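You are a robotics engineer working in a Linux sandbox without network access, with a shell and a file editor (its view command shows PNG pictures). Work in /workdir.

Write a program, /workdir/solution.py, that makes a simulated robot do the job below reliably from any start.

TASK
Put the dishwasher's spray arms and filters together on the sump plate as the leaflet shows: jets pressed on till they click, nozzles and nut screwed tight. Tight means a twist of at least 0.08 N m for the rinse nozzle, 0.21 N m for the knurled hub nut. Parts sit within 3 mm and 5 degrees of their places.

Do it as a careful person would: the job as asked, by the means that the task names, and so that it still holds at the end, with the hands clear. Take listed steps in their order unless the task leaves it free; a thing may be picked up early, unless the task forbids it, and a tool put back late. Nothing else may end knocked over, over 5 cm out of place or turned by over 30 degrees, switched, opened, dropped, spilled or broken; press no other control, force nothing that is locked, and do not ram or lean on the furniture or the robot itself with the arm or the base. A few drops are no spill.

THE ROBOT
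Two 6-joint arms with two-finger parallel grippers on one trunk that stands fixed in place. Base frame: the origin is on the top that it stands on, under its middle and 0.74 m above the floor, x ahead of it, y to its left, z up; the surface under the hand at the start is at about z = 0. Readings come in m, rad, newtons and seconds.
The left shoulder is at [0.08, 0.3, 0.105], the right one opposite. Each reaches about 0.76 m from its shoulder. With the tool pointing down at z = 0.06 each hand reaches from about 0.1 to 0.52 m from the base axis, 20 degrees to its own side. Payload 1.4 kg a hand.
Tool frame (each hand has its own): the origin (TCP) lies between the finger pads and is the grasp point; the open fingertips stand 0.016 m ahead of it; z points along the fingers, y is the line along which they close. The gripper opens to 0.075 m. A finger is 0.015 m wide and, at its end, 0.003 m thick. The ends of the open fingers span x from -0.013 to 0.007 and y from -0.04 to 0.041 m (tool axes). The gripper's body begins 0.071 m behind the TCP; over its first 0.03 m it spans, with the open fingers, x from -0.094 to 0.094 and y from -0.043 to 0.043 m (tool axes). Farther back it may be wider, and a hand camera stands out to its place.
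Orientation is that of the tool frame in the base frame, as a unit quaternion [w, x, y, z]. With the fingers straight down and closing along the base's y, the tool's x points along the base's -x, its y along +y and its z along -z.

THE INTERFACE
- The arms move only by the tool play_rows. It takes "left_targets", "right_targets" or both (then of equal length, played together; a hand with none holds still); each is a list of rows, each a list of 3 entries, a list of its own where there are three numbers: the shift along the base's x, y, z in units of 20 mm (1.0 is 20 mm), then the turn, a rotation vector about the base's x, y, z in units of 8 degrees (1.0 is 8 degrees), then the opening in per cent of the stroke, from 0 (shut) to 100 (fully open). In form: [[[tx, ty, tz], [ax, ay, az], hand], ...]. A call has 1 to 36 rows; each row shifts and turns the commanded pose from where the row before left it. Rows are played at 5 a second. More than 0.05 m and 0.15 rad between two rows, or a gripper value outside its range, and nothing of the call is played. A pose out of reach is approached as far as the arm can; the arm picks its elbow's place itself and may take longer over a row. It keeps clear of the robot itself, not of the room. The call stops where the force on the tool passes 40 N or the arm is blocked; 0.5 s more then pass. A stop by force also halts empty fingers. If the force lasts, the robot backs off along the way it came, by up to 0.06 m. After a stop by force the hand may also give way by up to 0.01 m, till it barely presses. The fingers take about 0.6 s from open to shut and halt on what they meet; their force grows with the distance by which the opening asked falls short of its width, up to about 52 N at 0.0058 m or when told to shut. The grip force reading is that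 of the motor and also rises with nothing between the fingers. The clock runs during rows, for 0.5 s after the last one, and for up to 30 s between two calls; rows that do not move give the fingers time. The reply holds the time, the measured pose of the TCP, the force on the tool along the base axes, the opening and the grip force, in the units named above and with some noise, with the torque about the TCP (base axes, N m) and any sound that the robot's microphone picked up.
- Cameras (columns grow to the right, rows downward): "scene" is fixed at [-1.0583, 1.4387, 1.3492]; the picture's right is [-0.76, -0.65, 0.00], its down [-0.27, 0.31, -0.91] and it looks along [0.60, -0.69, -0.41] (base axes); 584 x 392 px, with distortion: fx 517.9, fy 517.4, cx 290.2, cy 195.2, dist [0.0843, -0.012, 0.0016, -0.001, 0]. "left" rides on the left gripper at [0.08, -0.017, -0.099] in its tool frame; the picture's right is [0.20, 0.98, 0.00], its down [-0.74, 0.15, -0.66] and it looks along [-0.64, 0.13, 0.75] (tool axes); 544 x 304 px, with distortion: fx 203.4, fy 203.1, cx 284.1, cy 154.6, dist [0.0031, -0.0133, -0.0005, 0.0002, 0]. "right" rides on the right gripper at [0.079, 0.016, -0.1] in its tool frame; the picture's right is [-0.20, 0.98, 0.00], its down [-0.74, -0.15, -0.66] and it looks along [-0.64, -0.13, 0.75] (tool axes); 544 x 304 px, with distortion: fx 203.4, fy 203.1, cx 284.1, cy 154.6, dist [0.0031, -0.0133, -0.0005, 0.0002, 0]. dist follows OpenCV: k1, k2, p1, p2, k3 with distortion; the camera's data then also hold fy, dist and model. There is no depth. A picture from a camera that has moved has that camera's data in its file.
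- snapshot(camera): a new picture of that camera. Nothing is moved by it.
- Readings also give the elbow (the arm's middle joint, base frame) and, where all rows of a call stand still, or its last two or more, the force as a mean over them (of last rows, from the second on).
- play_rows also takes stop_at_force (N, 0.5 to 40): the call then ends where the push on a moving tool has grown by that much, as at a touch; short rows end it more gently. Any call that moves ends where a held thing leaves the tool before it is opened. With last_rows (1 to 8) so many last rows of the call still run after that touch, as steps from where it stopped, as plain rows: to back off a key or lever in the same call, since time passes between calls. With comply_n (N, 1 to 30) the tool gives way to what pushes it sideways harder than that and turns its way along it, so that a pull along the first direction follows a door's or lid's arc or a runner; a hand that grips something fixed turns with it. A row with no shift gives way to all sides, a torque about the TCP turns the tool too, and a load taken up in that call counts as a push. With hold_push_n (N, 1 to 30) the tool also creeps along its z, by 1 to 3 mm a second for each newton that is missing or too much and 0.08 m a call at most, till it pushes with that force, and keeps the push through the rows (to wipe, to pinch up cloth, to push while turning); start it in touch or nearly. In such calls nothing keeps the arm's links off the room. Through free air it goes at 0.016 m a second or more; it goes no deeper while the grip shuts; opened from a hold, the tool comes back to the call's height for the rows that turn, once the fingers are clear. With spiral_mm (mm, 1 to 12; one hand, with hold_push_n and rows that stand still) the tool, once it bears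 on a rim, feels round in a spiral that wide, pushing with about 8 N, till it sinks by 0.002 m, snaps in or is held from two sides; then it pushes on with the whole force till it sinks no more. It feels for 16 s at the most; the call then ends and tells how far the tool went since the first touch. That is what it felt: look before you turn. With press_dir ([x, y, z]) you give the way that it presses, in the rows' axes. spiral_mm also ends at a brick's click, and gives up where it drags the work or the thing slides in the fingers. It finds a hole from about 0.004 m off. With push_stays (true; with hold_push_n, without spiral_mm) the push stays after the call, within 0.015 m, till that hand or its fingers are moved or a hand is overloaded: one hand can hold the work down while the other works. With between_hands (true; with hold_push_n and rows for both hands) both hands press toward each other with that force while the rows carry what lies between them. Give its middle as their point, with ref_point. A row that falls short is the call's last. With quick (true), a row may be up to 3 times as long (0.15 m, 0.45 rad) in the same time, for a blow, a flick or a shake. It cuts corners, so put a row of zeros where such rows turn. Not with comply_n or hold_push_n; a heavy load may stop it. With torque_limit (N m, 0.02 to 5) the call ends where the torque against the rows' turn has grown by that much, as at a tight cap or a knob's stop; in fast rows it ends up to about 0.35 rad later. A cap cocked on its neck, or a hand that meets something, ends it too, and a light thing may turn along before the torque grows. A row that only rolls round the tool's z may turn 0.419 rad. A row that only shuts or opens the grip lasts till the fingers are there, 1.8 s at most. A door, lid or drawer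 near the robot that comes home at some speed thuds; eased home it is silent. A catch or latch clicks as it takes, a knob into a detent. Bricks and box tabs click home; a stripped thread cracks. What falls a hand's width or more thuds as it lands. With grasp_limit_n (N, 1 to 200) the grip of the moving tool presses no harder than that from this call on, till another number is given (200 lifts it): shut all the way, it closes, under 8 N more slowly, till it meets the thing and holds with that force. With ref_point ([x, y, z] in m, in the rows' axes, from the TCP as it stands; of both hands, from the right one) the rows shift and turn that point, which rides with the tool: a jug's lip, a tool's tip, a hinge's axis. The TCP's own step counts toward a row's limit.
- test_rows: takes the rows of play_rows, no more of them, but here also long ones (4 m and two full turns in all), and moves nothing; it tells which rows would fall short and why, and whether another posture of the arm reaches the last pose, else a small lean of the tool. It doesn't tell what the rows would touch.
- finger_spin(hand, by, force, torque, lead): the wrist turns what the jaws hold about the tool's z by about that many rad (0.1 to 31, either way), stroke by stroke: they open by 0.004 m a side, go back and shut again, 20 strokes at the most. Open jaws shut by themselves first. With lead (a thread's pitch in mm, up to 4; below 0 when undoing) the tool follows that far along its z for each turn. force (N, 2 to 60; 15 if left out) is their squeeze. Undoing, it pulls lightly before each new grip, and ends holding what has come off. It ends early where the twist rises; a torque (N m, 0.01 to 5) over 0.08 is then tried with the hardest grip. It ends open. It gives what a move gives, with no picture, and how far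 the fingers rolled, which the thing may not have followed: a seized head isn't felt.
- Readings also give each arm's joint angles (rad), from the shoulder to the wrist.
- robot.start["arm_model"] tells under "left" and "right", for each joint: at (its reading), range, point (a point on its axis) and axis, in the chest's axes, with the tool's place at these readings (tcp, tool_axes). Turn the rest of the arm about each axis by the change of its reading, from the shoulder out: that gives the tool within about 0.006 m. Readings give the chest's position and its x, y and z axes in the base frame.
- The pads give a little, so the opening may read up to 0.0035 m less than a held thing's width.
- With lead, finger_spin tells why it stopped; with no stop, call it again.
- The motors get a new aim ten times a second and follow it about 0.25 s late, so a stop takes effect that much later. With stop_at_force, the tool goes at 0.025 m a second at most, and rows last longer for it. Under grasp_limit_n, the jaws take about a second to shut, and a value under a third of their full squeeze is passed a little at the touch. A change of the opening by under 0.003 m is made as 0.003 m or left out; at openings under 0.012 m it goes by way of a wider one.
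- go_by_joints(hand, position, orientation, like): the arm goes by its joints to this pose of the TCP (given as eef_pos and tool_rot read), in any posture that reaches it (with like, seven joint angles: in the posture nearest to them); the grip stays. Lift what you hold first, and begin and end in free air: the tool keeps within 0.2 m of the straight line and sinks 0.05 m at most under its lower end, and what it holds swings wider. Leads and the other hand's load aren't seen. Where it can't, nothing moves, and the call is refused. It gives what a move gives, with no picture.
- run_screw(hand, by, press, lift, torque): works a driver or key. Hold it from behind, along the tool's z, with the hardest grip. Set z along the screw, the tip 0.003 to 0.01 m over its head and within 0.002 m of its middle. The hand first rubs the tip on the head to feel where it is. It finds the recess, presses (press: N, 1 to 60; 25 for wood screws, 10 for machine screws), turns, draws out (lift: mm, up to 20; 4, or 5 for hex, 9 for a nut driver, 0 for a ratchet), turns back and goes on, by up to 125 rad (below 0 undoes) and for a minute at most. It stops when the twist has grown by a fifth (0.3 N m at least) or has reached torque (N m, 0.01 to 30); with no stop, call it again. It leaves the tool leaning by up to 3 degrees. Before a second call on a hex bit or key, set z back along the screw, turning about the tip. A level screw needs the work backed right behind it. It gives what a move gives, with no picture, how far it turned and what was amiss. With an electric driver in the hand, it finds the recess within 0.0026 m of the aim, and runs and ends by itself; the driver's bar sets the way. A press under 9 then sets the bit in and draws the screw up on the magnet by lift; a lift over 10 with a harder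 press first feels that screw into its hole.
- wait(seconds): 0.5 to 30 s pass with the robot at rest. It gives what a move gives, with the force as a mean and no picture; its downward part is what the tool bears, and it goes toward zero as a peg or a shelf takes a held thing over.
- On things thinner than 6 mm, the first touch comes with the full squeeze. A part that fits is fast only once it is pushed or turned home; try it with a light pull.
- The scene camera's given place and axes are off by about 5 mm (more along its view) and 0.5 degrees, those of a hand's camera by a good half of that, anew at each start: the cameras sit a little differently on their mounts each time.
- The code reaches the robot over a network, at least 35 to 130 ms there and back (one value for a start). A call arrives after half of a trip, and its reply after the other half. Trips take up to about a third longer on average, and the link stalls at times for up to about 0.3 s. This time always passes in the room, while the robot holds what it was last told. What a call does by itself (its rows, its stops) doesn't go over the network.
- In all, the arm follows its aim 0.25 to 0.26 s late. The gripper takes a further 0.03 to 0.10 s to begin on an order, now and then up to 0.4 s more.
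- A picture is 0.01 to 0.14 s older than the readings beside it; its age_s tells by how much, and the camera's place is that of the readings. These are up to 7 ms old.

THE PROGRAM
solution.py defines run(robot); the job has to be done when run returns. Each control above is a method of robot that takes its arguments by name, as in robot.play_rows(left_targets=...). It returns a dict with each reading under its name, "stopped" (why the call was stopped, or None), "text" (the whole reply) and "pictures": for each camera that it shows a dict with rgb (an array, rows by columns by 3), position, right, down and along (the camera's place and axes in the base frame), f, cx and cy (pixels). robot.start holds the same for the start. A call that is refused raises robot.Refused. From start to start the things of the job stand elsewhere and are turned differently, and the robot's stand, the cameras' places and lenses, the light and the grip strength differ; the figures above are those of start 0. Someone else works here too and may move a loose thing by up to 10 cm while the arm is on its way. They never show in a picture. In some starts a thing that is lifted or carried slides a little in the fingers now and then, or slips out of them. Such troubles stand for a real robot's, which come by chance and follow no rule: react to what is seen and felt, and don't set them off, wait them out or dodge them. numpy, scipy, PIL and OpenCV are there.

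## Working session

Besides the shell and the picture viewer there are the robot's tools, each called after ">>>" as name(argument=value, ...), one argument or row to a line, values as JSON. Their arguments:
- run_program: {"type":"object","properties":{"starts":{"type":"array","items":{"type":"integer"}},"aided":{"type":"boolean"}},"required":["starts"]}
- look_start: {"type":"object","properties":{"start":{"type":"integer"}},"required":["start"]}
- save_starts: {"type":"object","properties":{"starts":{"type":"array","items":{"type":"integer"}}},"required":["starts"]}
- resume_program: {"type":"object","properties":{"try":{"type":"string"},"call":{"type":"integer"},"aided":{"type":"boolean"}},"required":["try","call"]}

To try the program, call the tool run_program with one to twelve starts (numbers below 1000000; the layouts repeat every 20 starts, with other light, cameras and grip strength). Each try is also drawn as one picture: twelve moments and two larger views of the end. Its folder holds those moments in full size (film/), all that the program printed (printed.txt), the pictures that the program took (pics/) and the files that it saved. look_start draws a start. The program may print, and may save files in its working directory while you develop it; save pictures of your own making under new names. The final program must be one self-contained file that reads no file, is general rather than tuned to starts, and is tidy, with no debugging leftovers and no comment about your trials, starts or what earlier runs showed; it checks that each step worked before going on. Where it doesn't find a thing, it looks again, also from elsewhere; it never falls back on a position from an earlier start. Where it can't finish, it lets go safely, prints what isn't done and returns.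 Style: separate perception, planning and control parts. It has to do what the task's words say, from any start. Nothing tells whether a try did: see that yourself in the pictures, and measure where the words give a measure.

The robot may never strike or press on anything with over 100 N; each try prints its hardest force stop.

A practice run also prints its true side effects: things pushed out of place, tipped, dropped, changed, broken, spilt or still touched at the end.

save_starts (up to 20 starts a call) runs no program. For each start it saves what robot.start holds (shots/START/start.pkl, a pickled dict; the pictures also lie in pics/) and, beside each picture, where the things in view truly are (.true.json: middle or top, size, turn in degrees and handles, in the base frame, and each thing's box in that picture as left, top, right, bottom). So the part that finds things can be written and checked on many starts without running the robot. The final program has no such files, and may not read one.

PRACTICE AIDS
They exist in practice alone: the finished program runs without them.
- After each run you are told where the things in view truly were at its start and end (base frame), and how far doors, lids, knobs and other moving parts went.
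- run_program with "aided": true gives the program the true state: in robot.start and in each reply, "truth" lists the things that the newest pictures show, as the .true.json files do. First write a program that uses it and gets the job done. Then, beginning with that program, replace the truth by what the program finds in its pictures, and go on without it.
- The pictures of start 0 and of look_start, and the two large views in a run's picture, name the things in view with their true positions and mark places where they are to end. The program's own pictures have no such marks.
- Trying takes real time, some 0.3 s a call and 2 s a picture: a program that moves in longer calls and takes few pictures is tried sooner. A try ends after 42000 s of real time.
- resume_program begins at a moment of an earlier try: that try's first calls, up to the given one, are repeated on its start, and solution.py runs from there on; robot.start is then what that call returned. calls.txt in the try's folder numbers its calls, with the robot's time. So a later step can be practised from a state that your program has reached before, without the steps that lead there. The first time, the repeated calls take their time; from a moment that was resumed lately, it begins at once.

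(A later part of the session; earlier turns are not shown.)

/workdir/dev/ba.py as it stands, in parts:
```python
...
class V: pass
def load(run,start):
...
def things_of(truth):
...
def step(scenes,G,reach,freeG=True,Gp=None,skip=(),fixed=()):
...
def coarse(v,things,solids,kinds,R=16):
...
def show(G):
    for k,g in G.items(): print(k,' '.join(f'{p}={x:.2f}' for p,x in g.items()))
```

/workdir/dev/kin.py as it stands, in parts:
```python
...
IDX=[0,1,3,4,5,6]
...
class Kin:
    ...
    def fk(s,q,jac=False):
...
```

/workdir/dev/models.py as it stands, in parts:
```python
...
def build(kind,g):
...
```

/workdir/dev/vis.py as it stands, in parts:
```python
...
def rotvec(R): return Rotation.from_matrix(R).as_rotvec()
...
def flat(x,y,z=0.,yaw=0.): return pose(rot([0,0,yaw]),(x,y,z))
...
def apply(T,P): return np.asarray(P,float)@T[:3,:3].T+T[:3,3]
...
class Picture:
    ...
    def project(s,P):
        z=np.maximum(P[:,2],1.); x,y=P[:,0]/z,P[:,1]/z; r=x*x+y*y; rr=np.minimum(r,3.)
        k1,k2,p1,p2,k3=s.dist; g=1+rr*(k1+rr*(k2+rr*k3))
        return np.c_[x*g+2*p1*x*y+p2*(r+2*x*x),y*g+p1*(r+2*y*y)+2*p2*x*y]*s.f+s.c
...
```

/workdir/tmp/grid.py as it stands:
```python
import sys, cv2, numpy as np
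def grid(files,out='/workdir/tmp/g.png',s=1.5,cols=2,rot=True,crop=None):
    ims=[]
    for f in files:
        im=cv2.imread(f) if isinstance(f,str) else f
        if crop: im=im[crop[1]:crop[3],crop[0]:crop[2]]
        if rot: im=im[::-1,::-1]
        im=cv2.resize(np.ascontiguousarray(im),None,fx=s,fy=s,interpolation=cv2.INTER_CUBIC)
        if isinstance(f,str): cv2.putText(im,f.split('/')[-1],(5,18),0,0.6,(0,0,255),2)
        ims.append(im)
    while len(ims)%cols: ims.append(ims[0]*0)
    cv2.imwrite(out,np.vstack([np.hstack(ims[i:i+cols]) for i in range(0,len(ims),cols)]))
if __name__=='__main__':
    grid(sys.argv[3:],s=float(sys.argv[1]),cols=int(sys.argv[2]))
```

View /workdir/tmp/g.png

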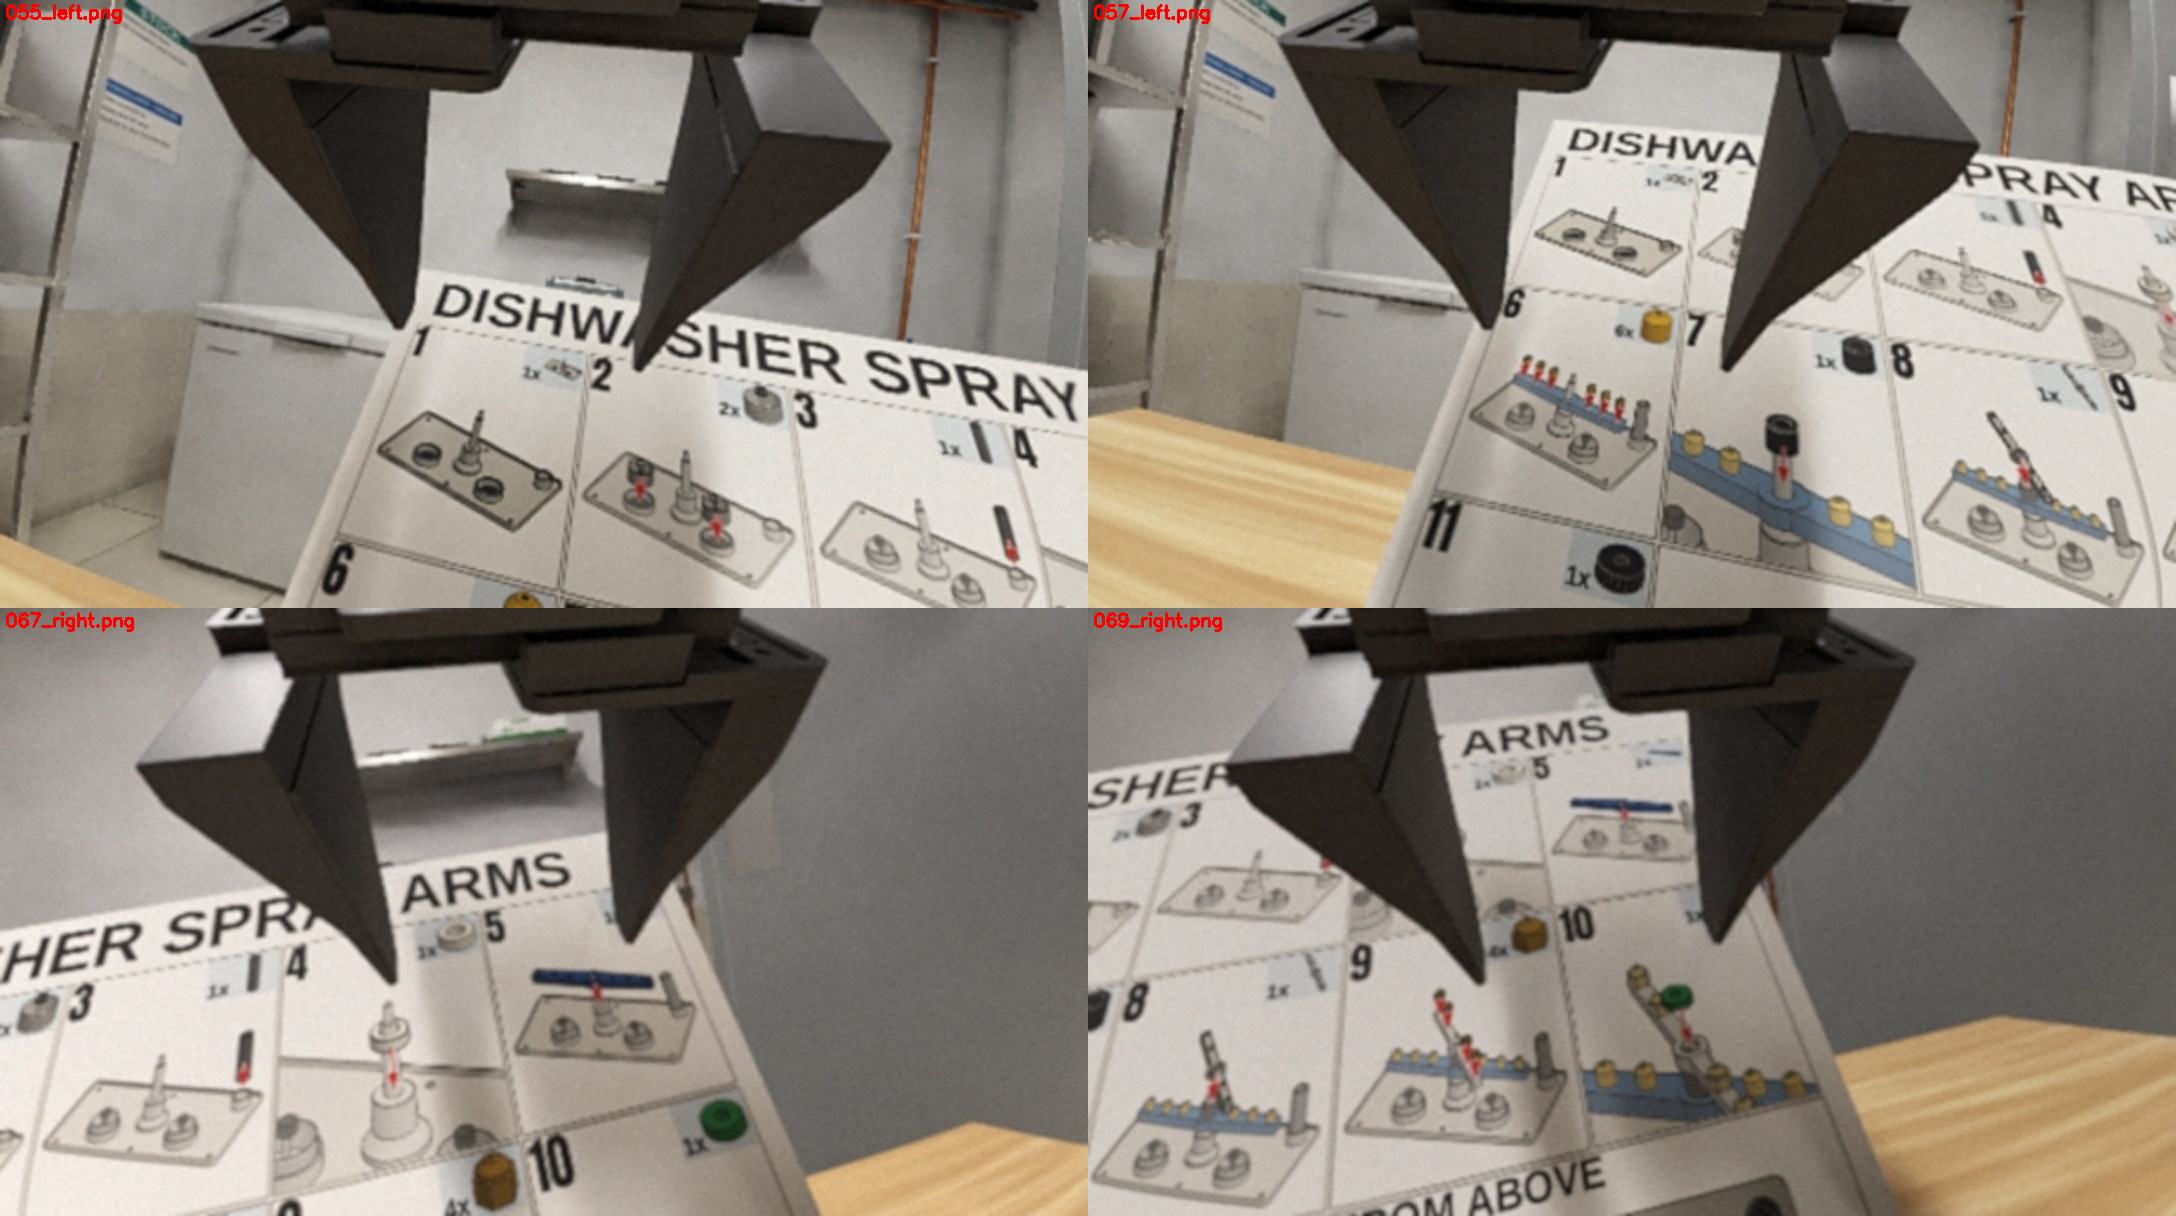

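```bash
cd /workdir; cat > tmp/b3.py <<'E'
import sys; sys.path.insert(0,'dev')
from ba import *
sc,G=pickle.load(open('tmp/sc3.pkl','rb'))
show(G)
print([(i,v.h[0],v.i) for i,v in enumerate(sc.views)])
vs={v.i:v for v in sc.views}
def crop(i,P,r=45,s=6):
    v=vs[i]; uv=v.pic.project(apply(inv(v.T),[P]))[0]
    im=cv2.getRectSubPix(v.pic.rgb[:,:,::-1].copy(),(2*r,2*r),tuple(map(float,np.round(uv)-.5)))
    return cv2.resize(im,None,fx=s,fy=s,interpolation=cv2.INTER_CUBIC)
ims=[crop(92,[288,315,12],35,7),crop(92,[288,370,12],35,7),crop(94,[388,368,10],35,7),crop(94,[386,289,15],35,7),
 crop(49,[245,-342,12],35,7),crop(49,[300,-402,12],35,7),crop(53,[360,-342,8],35,7),crop(53,[360,-404,12],35,7),
 crop(98,[350,228,15],35,7),crop(61,[350,-265,12],35,7),crop(96,[450,345,25],49,5),crop(77,[332-33.6,-10-71.4,12],49,5)]
grid(ims,s=1,cols=4)
E
python3 tmp/b3.py
```

```text
plate a=83.85 b=159.66 rc=9.60 hr=10.30 tr=-0.06 zf=6.24 sx=-33.63 sy=71.35 sR=24.37 sr=23.48 sz=19.06 dr=21.84 px=58.13 py=-132.62 pR=15.18 pr=12.46 pz=25.67 c0=25.35 cz0=12.74 cz=23.32 bR=16.96 bz=51.68 shR=6.88 shz=120.42 thR=3.75 thz=138.60 kx=70.82 ky=146.63
tray a=145.72 b=113.34 rc=11.93 h=9.12 t=3.00
jet R=7.86 h=12.24 r=1.49 H=16.70 hole=1.49
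nozzle R=9.74 h=10.57 c=8.76 r=3.46 H=16.54
bush R=15.90 h=11.02 r=7.29
sleeve R=12.61 h=23.31 r=7.92
collar R=13.76 h=7.08 r=4.38
nut R=15.52 h=14.99 r=4.14
pipe R=11.52 h=92.42 r=8.62
cup R=21.83 h=25.61 kR=7.63 k0=31.50 k1=40.64
wash R=19.78 h=16.45 r=7.48 L=124.12 w0=15.53 w1=10.47 hb=16.20 s1=45.00 s2=77.93 s3=111.02 sR=3.66 sh=23.59
rinse R=14.55 h=13.26 r=8.07 L=116.63 w=6.29 hb=13.40 s1=57.07 s2=106.39 sR=2.37 sh=20.55
[(0, 'l', 4), (1, 'r', 21), (2, 'r', 37), (3, 'r', 39), (4, 'r', 41), (5, 'r', 43), (6, 'r', 47), (7, 'r', 49), (8, 'r', 51), (9, 'r', 53), (10, 'r', 55), (11, 'r', 58), (12, 'r', 61), (13, 'r', 63), (14, 'r', 65), (15, 'r', 67), (16, 'r', 69), (17, 'r', 71), (18, 'r', 73), (19, 'r', 75), (20, 'r', 77), (21, 'r', 79), (22, 'r', 81), (23, 'r', 83), (24, 'r', 85), (25, 'r', 87), (26, 'l', 90), (27, 'l', 92), (28, 'l', 94), (29, 'l', 96), (30, 'l', 98), (31, 'l', 100)]
```

View /workdir/tmp/g.png

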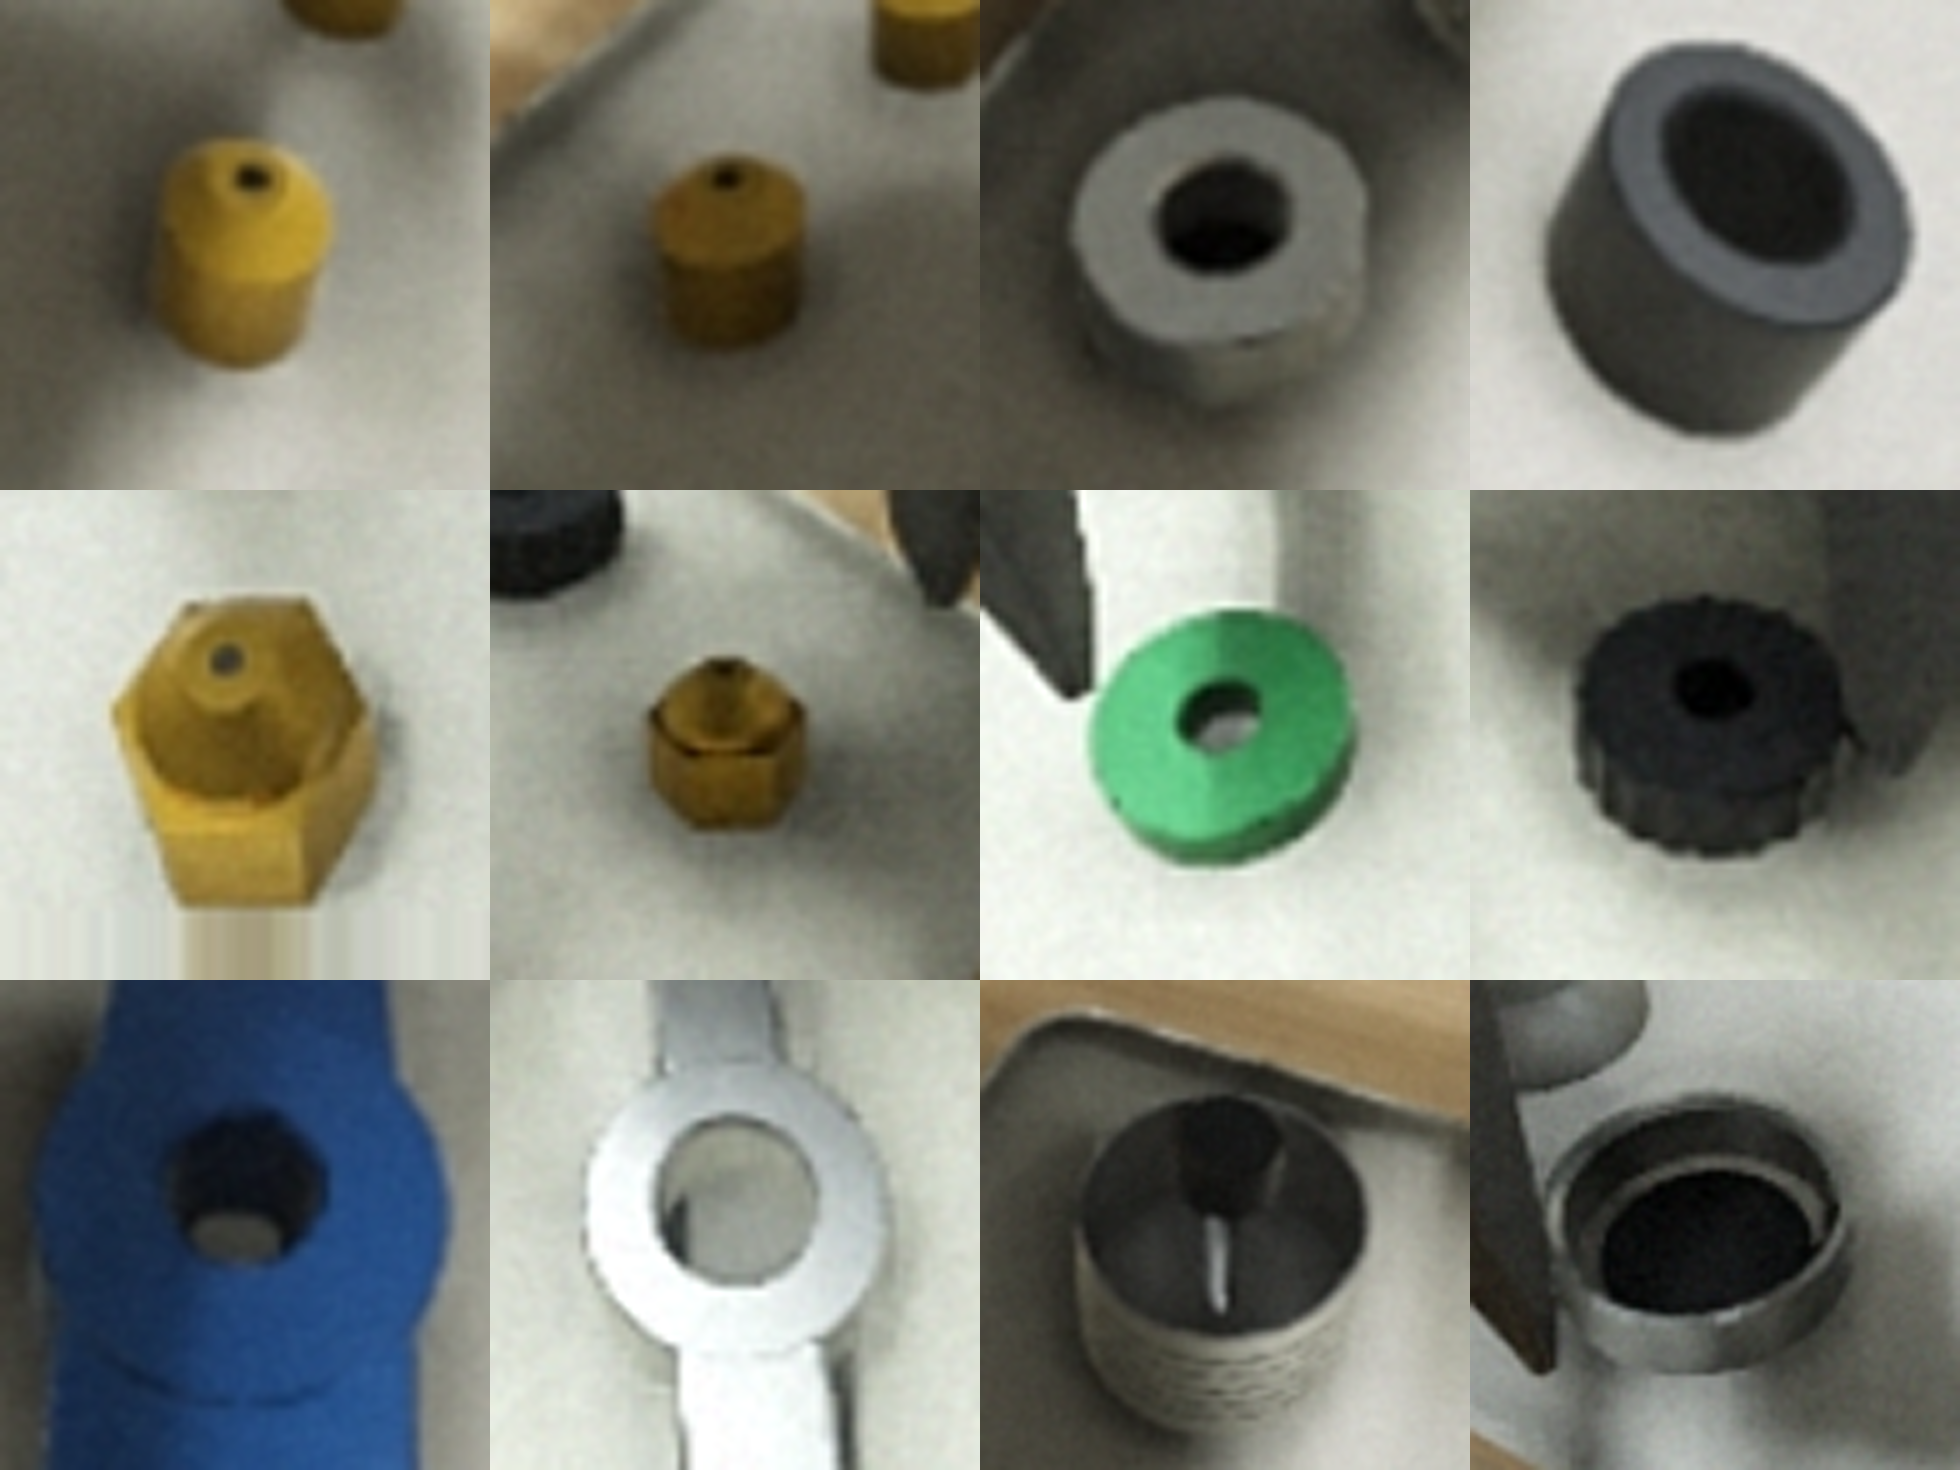

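```bash
cd /workdir; cat > tmp/b4.py <<'E'
import sys; sys.path.insert(0,'dev')
from ba import *
sc3,G=pickle.load(open('tmp/sc3.pkl','rb'))
G['plate'].update(tr=3.5,sR=26,sr=23.3,dr=19.5,thR=4); G['jet'].update(r=3.5)
views,truth=load('005_start1',1)
print([(v.i,v.h[0],v.plate) for v in views][::6])
print([(t['name'],t['centre'],t['yaw']) for t in truth])
scs=[]
for part in (0,1):
    sc=V(); sc.things=things_of(truth); sc.things[-2:]=[('tray',flat(345,291)),('tray',flat(346,-331))]
    if part: 
        t=[x for l in pickle.load(open('runs/005_start1/log.pkl','rb')) for x in l[2].get('truth',[]) if x['name']=='sump plate'][-1]; print(t)
        sc.things[0]=('plate',flat(t['centre'][0]*1e3,t['centre'][1]*1e3,0,np.radians(t['yaw']+90)))
    sc.things0=list(sc.things); sc.views=[v for v in views if v.gap>70 and (v.i>50)==part]
    solids={k:build(k,g) for k,g in G.items()}
    for v in sc.views:
        v.T0=v.T.copy(); coarse(v,sc.things,solids,set(G)-{'tray'},16)
    for reach in (6,6,5,5,4,4,4,3,3,3,2,2): r=step([sc],G,reach,freeG=False)
    print(r); scs.append(sc)
    for v in sc.views:
        Tr=v.T0@inv(v.mount); Tt=v.T@inv(v.mount)
        d=np.r_[Tt[:3,3]-Tr[:3,3],np.degrees(rotvec(Tt[:3,:3]@Tr[:3,:3].T))]
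        print(v.h[0],v.i,int(v.n),Tr[:3,3].round(),'base',d,np.array(v.r[v.h+'_joint angles'])[[0,1,3,4,5,6]])
pickle.dump((scs+[sc3],G),open('tmp/sc4.pkl','wb'))
E
time python3 tmp/b4.py
```

```text
[(2, 'l', [0.32, -0.02, 0.07]), (14, 'l', [0.32, -0.02, 0.07]), (27, 'l', [0.32, -0.02, 0.07]), (39, 'l', [0.32, -0.02, 0.07]), (51, 'l', [0.324, -0.02, 0.073]), (65, 'r', [0.325, -0.014, 0.07]), (78, 'r', [0.325, -0.014, 0.07]), (90, 'r', [0.325, -0.014, 0.07]), (102, 'r', [0.325, -0.014, 0.07])]
[('sump plate', [0.32, -0.02, 0.07], -90.0), ('filter cup', [0.45, 0.345, 0.025], -90.0), ('filter cup', [0.445, -0.335, 0.025], -90.0), ('overflow pipe', [0.445, -0.402, 0.051], -90.0), ('bearing bush', [0.388, 0.368, 0.01], -90.0), ('wash arm', [0.35, 0.228, 0.017], 0.0), ('spacer sleeve', [0.377, 0.276, 0.016], 1.0), ('rinse arm', [0.35, -0.265, 0.015], 0.0), ('top collar', [0.342, -0.317, 0.008], -54.0), ('knurled hub nut', [0.36, -0.404, 0.012], -90.0), ('wash jet', [0.242, 0.37, 0.013], -90.0), ('wash jet', [0.242, 0.315, 0.013], -90.0), ('wash jet', [0.288, 0.37, 0.013], -90.0), ('wash jet', [0.288, 0.315, 0.013], -90.0), ('wash jet', [0.334, 0.37, 0.013], -90.0), ('wash jet', [0.334, 0.315, 0.013], -90.0)]
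{'plate': 0.91, 'cup': 0.57, 'bush': 0.41, 'wash': 0.39, 'sleeve': 0.41, 'jet': 0.3, 'tray': 0.82, 'pipe': 0.54, 'rinse': 0.65, 'collar': 0.41, 'nut': 0.98, 'nozzle': 1.1}
l 2 315 [332. 299. 149.] base [ 0.8  -0.69  0.66  1.58 -3.53 -0.26] [0.   0.09 1.62 1.35 1.57 0.  ]
l 4 372 [301. 339.  61.] base [-1.22  1.86  6.97  1.46 -3.5   0.31] [-0.16 -0.41  2.44  0.58  1.58  0.01]
l 6 223 [394. 351.  58.] base [-1.89  2.11  6.68  1.43 -3.43  0.73] [-0.15 -0.    2.13  0.5   1.58  0.  ]
l 8 375 [377. 340.  52.] base [ 0.25  2.51 -1.07  1.57 -3.37  0.  ] [-0.13  0.38  1.66  1.1   1.57  0.  ]
l 10 155 [449. 348.  83.] base [ 0.3   2.12 -1.13  1.57 -3.31  0.05] [-0.12  0.67  1.1   1.37  1.57  0.  ]
l 12 94 [451. 346.  88.] base [-0.35  1.44  5.8   1.24 -2.91  0.39] [-0.12  0.24  1.71  0.76  1.57 -0.  ]
l 14 383 [380. 232.  62.] base [ 0.39 -2.14 -0.21  0.31 -3.91 -0.18] [ 0.21  0.39  1.6   1.14  1.57 -0.01]
l 16 381 [303. 232.  60.] base [ 0.42 -2.14 -0.79  0.35 -3.87 -0.22] [ 0.27  0.13  1.95  1.07  1.57 -0.01]
l 18 411 [348. 229.  90.] base [-0.45 -0.56 -0.57  1.56 -3.86 -0.34] [0.1  0.14 1.81 1.19 1.57 1.25]
l 21 348 [352. 231.  89.] base [-1.3  -4.75  1.18 -0.55 -4.08  0.09] [ 0.37  0.16  1.8   1.19  1.57 -1.25]
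l 23 412 [329. 199. 145.] base [ 0.18 -4.5   2.52 -0.28 -3.65 -0.19] [ 0.36  0.08  1.65  1.25  1.57 -0.  ]
l 25 241 [318.  82. 170.] base [-2.24 -5.77  3.66 -0.76 -3.29  0.24] [ 0.7   0.28  1.31  1.38  1.57 -0.01]
l 27 215 [319.  45. 180.] base [-1.97 -5.25  5.22 -0.85 -2.85  0.51] [ 0.78  0.32  1.22  1.35  1.57 -0.01]
l 29 159 [320. -16. 181.] base [ 0.74 -1.18  4.31 -1.86 -1.82  0.17] [ 0.88  0.53  0.9   1.44  1.57 -0.  ]
l 31 150 [321. -19. 178.] base [ 2.95 -4.87  0.6  -2.5  -2.06 -0.12] [0.88 0.24 1.38 0.99 1.57 0.  ]
l 33 124 [321. -17. 186.] base [ 3.6  -8.01  4.62 -1.96 -0.49  0.43] [ 0.96  0.48  0.97  1.42  1.59 -0.71]
l 35 360 [321. -20. 184.] base [-3.27 -8.19 -0.81 -1.33 -3.66 -0.11] [0.81 0.5  0.96 1.43 1.55 0.71]
l 37 193 [347. -47. 202.] base [ 0.17 -8.22  0.78 -1.81 -2.55  0.22] [0.88 0.58 0.77 1.36 1.57 0.01]
l 39 116 [321. -22. 249.] base [-3.66 -8.68  5.17 -1.59 -2.86  0.55] [0.89 0.37 0.92 1.33 1.57 0.  ]
l 41 164 [261. -19. 183.] base [ 3.4  -9.88  3.14 -2.37 -0.57  0.33] [1.01 0.47 0.99 1.5  1.58 0.  ]
l 43 261 [260.  49. 166.] base [ -3.24 -11.    -0.94  -1.83  -3.39  -0.24] [ 0.9   0.31  1.29  1.46  1.57 -0.  ]
l 45 204 [269.  59.  72.] base [-1.66 -8.95  3.49 -2.24 -0.71 -0.02] [0.86 0.36 1.61 1.17 1.58 0.  ]
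l 47 167 [270.  59.  69.] base [-3.13 -8.7   5.26 -1.38 -1.96 -1.08] [0.85 0.06 1.98 0.76 1.56 0.  ]
l 49 149 [319.  61.  92.] base [-2.63 -8.2  -0.49 -2.71 -2.99 -1.02] [ 0.81  0.46  1.39  1.29  1.58 -0.46]
{'name': 'sump plate', 'centre': [0.325, -0.014, 0.07], 'size': [0.32, 0.17, 0.139], 'yaw': -90.0, 'tilt': 0, 'foot_top_z': [0.0, 0.139]}
{'plate': 0.76, 'wash': 0.57, 'rinse': 0.66, 'nozzle': 0.49, 'tray': 0.5, 'cup': 0.53, 'pipe': 0.55, 'sleeve': 0.92, 'collar': 0.35, 'nut': 0.5, 'bush': 0.44, 'jet': 0.67}
l 51 193 [306.  58.  87.] base [-3.93 -1.99 -0.17 -0.74 -2.92 -1.39] [ 0.7   0.55  1.3   1.39  1.39 -0.07]
l 53 331 [323. 108. 121.] base [ 0.13 -6.53  3.29 -2.44 -3.59  0.35] [ 0.63  0.37  1.4   1.36  1.56 -0.  ]
r 56 257 [ 331. -299.  149.] base [-0.42  4.24 -0.37  1.5   0.89 -1.13] [0.   0.09 1.62 1.35 1.57 0.  ]
r 58 270 [ 302. -368.   62.] base [ 1.92  3.29 -1.84  2.58  0.08 -0.01] [-0.27 -0.37  2.41  0.58  1.58  0.  ]
r 60 273 [ 348. -360.   52.] base [ 1.77  0.89  0.45  2.52  0.24 -1.6 ] [-0.21  0.28  1.79  1.06  1.57  0.  ]
r 62 193 [ 379. -331.   74.] base [ 0.02  0.58 -1.38  2.24  0.58 -0.69] [-0.1  -0.01  2.05  0.68  1.57  0.  ]
r 65 75 [ 449. -378.  142.] base [-0.33  2.4   1.36  2.75  0.32  0.08] [-0.2   0.42  1.24  1.22  1.57 -0.  ]
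r 68 317 [ 370. -260.   64.] base [-0.28  0.7  -0.96  1.36  1.23 -1.55] [0.13 0.34 1.67 1.12 1.57 0.  ]
r 70 348 [ 299. -260.   60.] base [-0.42  0.35 -1.12  1.31  1.24 -1.57] [0.16 0.09 1.99 1.06 1.57 0.  ]
r 72 217 [ 329. -248.   97.] base [ 1.28 -0.35  1.88  2.27  1.59 -1.43] [0.04 0.07 1.87 1.22 1.57 1.24]
r 74 421 [ 329. -202.  149.] base [-2.32 -0.19 -1.16  1.21  1.57 -1.3 ] [0.35 0.07 1.64 1.26 1.57 0.  ]
r 76 456 [ 320. -123.  173.] base [-2.94 -1.76 -2.68  0.6   1.83 -1.29] [0.6  0.18 1.42 1.36 1.57 0.  ]
r 78 353 [318. -84. 182.] base [-3.34 -2.81 -3.61  0.32  1.94 -1.08] [0.7  0.21 1.36 1.32 1.57 0.  ]
r 80 304 [319. -23. 181.] base [-2.64 -4.16 -4.67 -0.17  2.03 -1.19] [0.82 0.38 1.13 1.37 1.57 0.  ]
r 82 289 [322. -21. 178.] base [-3.32 -4.47 -6.58 -0.07  1.91 -0.4 ] [0.82 0.13 1.51 0.98 1.57 0.  ]
r 84 192 [321. -22. 186.] base [-4.84 -4.22 -8.97  0.05  1.73 -1.08] [ 0.9   0.34  1.18  1.36  1.59 -0.7 ]
r 86 472 [319. -20. 185.] base [-1.74 -3.34 -3.06 -0.13  2.44 -0.67] [0.74 0.34 1.18 1.36 1.55 0.7 ]
r 88 241 [349.   8. 201.] base [-2.22 -3.92 -5.26 -0.31  2.31 -0.76] [0.82 0.42 1.02 1.27 1.57 0.01]
r 90 162 [325. -18. 252.] base [-3.91 -3.41 -5.08 -0.25  2.16 -0.56] [0.82 0.24 1.08 1.3  1.57 0.01]
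r 92 241 [262. -21. 186.] base [-2.46 -3.74 -4.25 -0.69  2.2  -1.31] [ 0.95  0.31  1.2   1.43  1.57 -0.  ]
r 94 373 [262. -89. 169.] base [-3.46 -0.98 -2.96 -0.3   2.06 -1.22] [0.81 0.18 1.44 1.43 1.57 0.  ]
r 96 349 [ 271. -100.   73.] base [-2.6  -2.27 -2.16 -0.04  1.88 -1.49] [0.76 0.25 1.75 1.13 1.57 0.  ]
r 98 305 [ 270. -100.   69.] base [-3.3  -3.52 -3.41 -0.11  2.21 -0.66] [ 0.76 -0.05  2.09  0.76  1.57  0.01]
r 100 169 [ 318. -101.   90.] base [-1.6  -1.28 -2.27 -0.39  1.81 -0.92] [ 0.72  0.36  1.54  1.24  1.57 -0.46]
r 102 321 [ 366. -131.   73.] base [-2.17 -0.95 -1.65  0.74  1.64 -1.35] [ 0.5   0.48  1.43  1.23  1.57 -0.01]
r 104 513 [ 323. -151.  118.] base [-1.23 -1.41 -1.98  0.79  1.6  -1.77] [0.52 0.28 1.53 1.33 1.57 0.  ]
real	0m45.652s
user	0m44.636s
sys	0m0.690s
```

```bash
cd /workdir; cat > tmp/e1.py <<'E'
import sys; sys.path.insert(0,'dev')
from ba import *
from kin import Kin,IDX
scs,G=pickle.load(open('tmp/sc4.pkl','rb'))
def skew(p): return np.array([[0,-p[2],p[1]],[p[2],0,-p[0]],[-p[1],p[0],0]])
sets={'1L':[v for v in scs[0].views if v.i<=23 or v.i==35],'1R':[v for v in scs[1].views if v.h=='right' and v.n>150],'3R':[v for v in scs[2].views if v.h=='right' and v.n>150],'3L':[v for v in scs[2].views if v.h=='left']}
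for name,vs in sets.items():
  k=Kin(vs[0].start,vs[0].h)
  for model in ('joints','joints+base','joints+base+tool'):
    A=[];B=[];W=[]
    for v in vs:
        q=np.array(v.r[v.h+'_joint angles'])[IDX]; p,R,J,P=k.fk(q,True); J=J.copy(); J[:3]*=1e3; p=p*1e3
        Tr=v.T0@inv(v.mount); Tt=v.T@inv(v.mount)
        d=np.r_[Tt[:3,3]-Tr[:3,3],rotvec(Tt[:3,:3]@Tr[:3,:3].T)]
        Jb=np.block([[np.eye(3),-skew(p-k.pt[0]*1e3)],[np.zeros((3,3)),np.eye(3)]])
        Jt=np.block([[R,np.zeros((3,3))],[np.zeros((3,3)),R]])
        A.append(np.hstack([J,Jb*('base' in model),Jt*('tool' in model)])); B.append(d)
    w=np.r_[[1/.5]*3,[1/.003]*3]; A=np.array(A); B=np.array(B)
    pr=np.r_[[1/.05]*6,[1/10]*3,[1/.02]*3,[1/4]*3,[1/.02]*3]
    M=np.vstack([(A*w[None,:,None]).reshape(-1,18),np.diag(pr)]); x=np.linalg.lstsq(M,np.r_[(B*w).ravel(),np.zeros(18)],rcond=None)[0]
    res=(B-A@x)*np.r_[1,1,1,[57.3]*3]
    print(name,model,'rms',res.std(0),'\n   dq deg',x[:6]*57.3,'base',x[6:9],x[9:12]*57.3,'tool',x[12:15],x[15:]*57.3)
  if name!='3L':
    for v,r in zip(vs,res): print('     ',v.i,r)
E
python3 tmp/e1.py
```

```text
1L joints rms [1.06 2.9  3.84 0.29 0.2  0.19] 
   dq deg [ 0.79 -2.76  3.   -3.51  1.36  0.57] base [0. 0. 0.] [0. 0. 0.] tool [0. 0. 0.] [0. 0. 0.]
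1L joints+base rms [0.61 0.87 0.9  0.31 0.22 0.19] 
   dq deg [ 0.18  0.25  0.12 -3.3   1.07  0.06] base [-12.96  -1.24   0.23] [ 0.14 -0.62 -0.03] tool [0. 0. 0.] [0. 0. 0.]
1L joints+base+tool rms [0.38 0.73 0.78 0.2  0.3  0.2 ] 
   dq deg [ 0.23  0.41 -0.01 -3.05  1.    0.1 ] base [-12.88  -0.84  -1.33] [ 0.15 -0.56 -0.04] tool [-0.9   0.06 -2.07] [-0.06 -0.42 -0.02]
      2 [ 0.49 -1.24  0.24  0.39  0.1  -0.21]
      4 [ 0.33 -0.89  0.74 -0.03 -0.04 -0.06]
      6 [-0.54 -0.13  0.37 -0.04  0.04  0.37]
      8 [-0.06  0.22 -0.59 -0.01  0.1   0.14]
      10 [ 0.02  0.27 -0.92 -0.01  0.17  0.19]
      12 [ 0.48 -0.17  0.32 -0.17  0.6   0.1 ]
      14 [-0.18  0.15  0.49 -0.23 -0.13 -0.05]
      16 [-0.13  0.65  0.32  0.01 -0.07 -0.07]
      18 [-0.33 -0.79 -0.52  0.26 -0.45 -0.2 ]
      21 [-0.7   0.32 -0.29 -0.24 -0.65  0.23]
      23 [ 0.31 -0.04  1.43 -0.31  0.15 -0.22]
      35 [ 0.29  1.65 -1.6  -0.21 -0.18 -0.3 ]
1R joints rms [2.17 1.33 1.45 0.37 0.29 0.22] 
   dq deg [-0.8   0.78 -0.45  1.1  -1.55  0.63] base [0. 0. 0.] [0. 0. 0.] tool [0. 0. 0.] [0. 0. 0.]
1R joints+base rms [0.74 1.02 0.8  0.23 0.2  0.21] 
   dq deg [-0.45  0.86 -0.86  1.91 -2.17  1.02] base [ 4.44 -3.31 -5.15] [-0.34 -0.94 -0.07] tool [0. 0. 0.] [0. 0. 0.]
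1R joints+base+tool rms [0.57 0.77 0.72 0.21 0.12 0.21] 
   dq deg [-0.74  0.61 -0.29  1.43 -2.9   0.64] base [ 4.43 -3.98 -7.13] [-0.43 -0.92 -0.12] tool [-1.37  0.61 -3.34] [0.66 0.1  0.06]
      56 [-0.09  2.12 -0.11 -0.36 -0.06  0.25]
      58 [ 0.94  0.31  0.21  0.3  -0.17  0.34]
      60 [-0.3  -0.81  0.02  0.37 -0.19 -0.05]
      62 [ 0.15 -0.69 -0.04  0.17 -0.12 -0.11]
      68 [-0.48  0.35 -0.82 -0.21  0.02 -0.02]
      70 [-0.49 -0.89 -0.65 -0.17 -0.03  0.01]
      72 [0.05 0.04 0.73 0.01 0.   0.15]
      74 [-0.07 -0.47  0.42  0.1  -0.05 -0.13]
      76 [ 0.13 -0.49  0.03  0.15 -0.1  -0.14]
      78 [-0.03 -0.66 -0.05  0.14 -0.07 -0.11]
      80 [ 0.32 -0.77 -0.16  0.02 -0.04 -0.24]
      82 [-0.07 -0.67 -0.85  0.14 -0.12 -0.04]
      84 [-0.75 -0.11 -2.43  0.06 -0.13 -0.16]
      86 [ 0.03  0.1   0.02 -0.05 -0.05  0.23]
      88 [ 0.83 -0.03  0.27 -0.12  0.26 -0.2 ]
      90 [ 0.21 -0.39  0.81 -0.03  0.13 -0.23]
      92 [ 0.75 -0.23  0.51 -0.13  0.14 -0.19]
      94 [-0.18  1.08  0.28 -0.11  0.04  0.14]
      96 [-0.75  0.37  0.56  0.04 -0.1   0.06]
      98 [-0.65 -0.09  0.68 -0.11  0.17  0.11]
      100 [ 1.11  1.53  1.11 -0.65  0.07  0.63]
      102 [-1.17  0.97 -0.11  0.1  -0.14  0.21]
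      104 [ 0.51 -0.57 -0.44  0.18 -0.2  -0.21]
3R joints rms [1.12 0.82 0.83 0.59 0.39 0.17] 
   dq deg [-0.07 -0.23  0.73 -0.87 -0.26 -0.43] base [0. 0. 0.] [0. 0. 0.] tool [0. 0. 0.] [0. 0. 0.]
3R joints+base rms [0.94 0.63 0.81 0.17 0.36 0.12] 
   dq deg [-0.22  0.72  0.64 -0.58 -0.82 -0.47] base [ 2.17 -0.45 -1.71] [ 0.   -1.39 -0.04] tool [0. 0. 0.] [0. 0. 0.]
3R joints+base+tool rms [0.76 0.57 0.81 0.19 0.33 0.12] 
   dq deg [-0.17  1.05  0.28 -0.43 -0.67 -0.37] base [ 1.93 -0.03 -3.79] [ 0.02 -1.41 -0.03] tool [ 0.58 -0.3  -2.14] [-0.13 -0.16 -0.04]
      21 [ 0.93  0.86 -1.55 -0.   -0.55  0.15]
      37 [ 0.71 -0.45  0.63 -0.    0.29 -0.05]
      39 [ 0.75 -0.48  0.73 -0.01  0.3  -0.04]
      41 [ 0.68 -0.47  0.53  0.01  0.28 -0.04]
      43 [ 0.66 -0.49  0.59 -0.    0.26 -0.03]
      47 [-1.01 -0.4  -1.1   0.39 -0.81 -0.12]
      49 [ 1.09  0.36 -0.62 -0.04 -0.19  0.25]
      51 [ 0.32 -0.34  0.08 -0.04 -0.24  0.06]
      53 [-0.5  -0.52 -0.65  0.06 -0.47 -0.12]
      55 [-0.36 -0.76 -0.55 -0.24 -0.42 -0.07]
      61 [-0.44  0.45 -0.36 -0.04 -0.11  0.12]
      63 [ 0.6  -1.   -0.86 -0.09 -0.05  0.15]
      65 [-0.85  1.03 -0.73 -0.07 -0.42 -0.24]
      67 [-0.03 -0.24  0.03 -0.05  0.11 -0.06]
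      69 [-0.46  0.83  2.13 -0.54 -0.19  0.17]
      71 [-1.49  0.32  0.77  0.07 -0.3   0.17]
      73 [-0.37  0.56  0.46 -0.39  0.37 -0.06]
      75 [-0.3  -0.08 -0.29 -0.23  0.29 -0.15]
      77 [-0.16  0.78  0.69 -0.3   0.46  0.04]
      79 [-0.75  0.02  0.14 -0.15 -0.07 -0.09]
      81 [-0.85 -0.19 -0.17 -0.32  0.13  0.06]
      83 [ 0.28 -0.32  0.23 -0.12  0.06 -0.09]
      85 [-0.2  -0.2   0.96 -0.38  0.2  -0.1 ]
      87 [ 1.76  0.74 -1.09 -0.26  0.29  0.17]
3L joints rms [0.99 0.59 0.65 0.21 0.2  0.1 ] 
   dq deg [ 0.21 -1.06  1.17 -1.27  1.02  1.98] base [0. 0. 0.] [0. 0. 0.] tool [0. 0. 0.] [0. 0. 0.]
3L joints+base rms [0.87 0.61 0.4  0.14 0.2  0.1 ] 
   dq deg [-0.01  0.24  0.11 -0.58  0.93  1.77] base [-1.54 -1.05 -3.26] [ 0.08 -0.96  0.  ] tool [0. 0. 0.] [0. 0. 0.]
3L joints+base+tool rms [0.24 0.55 0.32 0.12 0.2  0.1 ] 
   dq deg [-0.15  0.18 -0.27 -0.45  1.07  1.45] base [-2.11 -1.31 -8.73] [ 0.04 -0.75  0.02] tool [-0.07 -1.39 -4.75] [ 0.13  0.07 -0.15]
```

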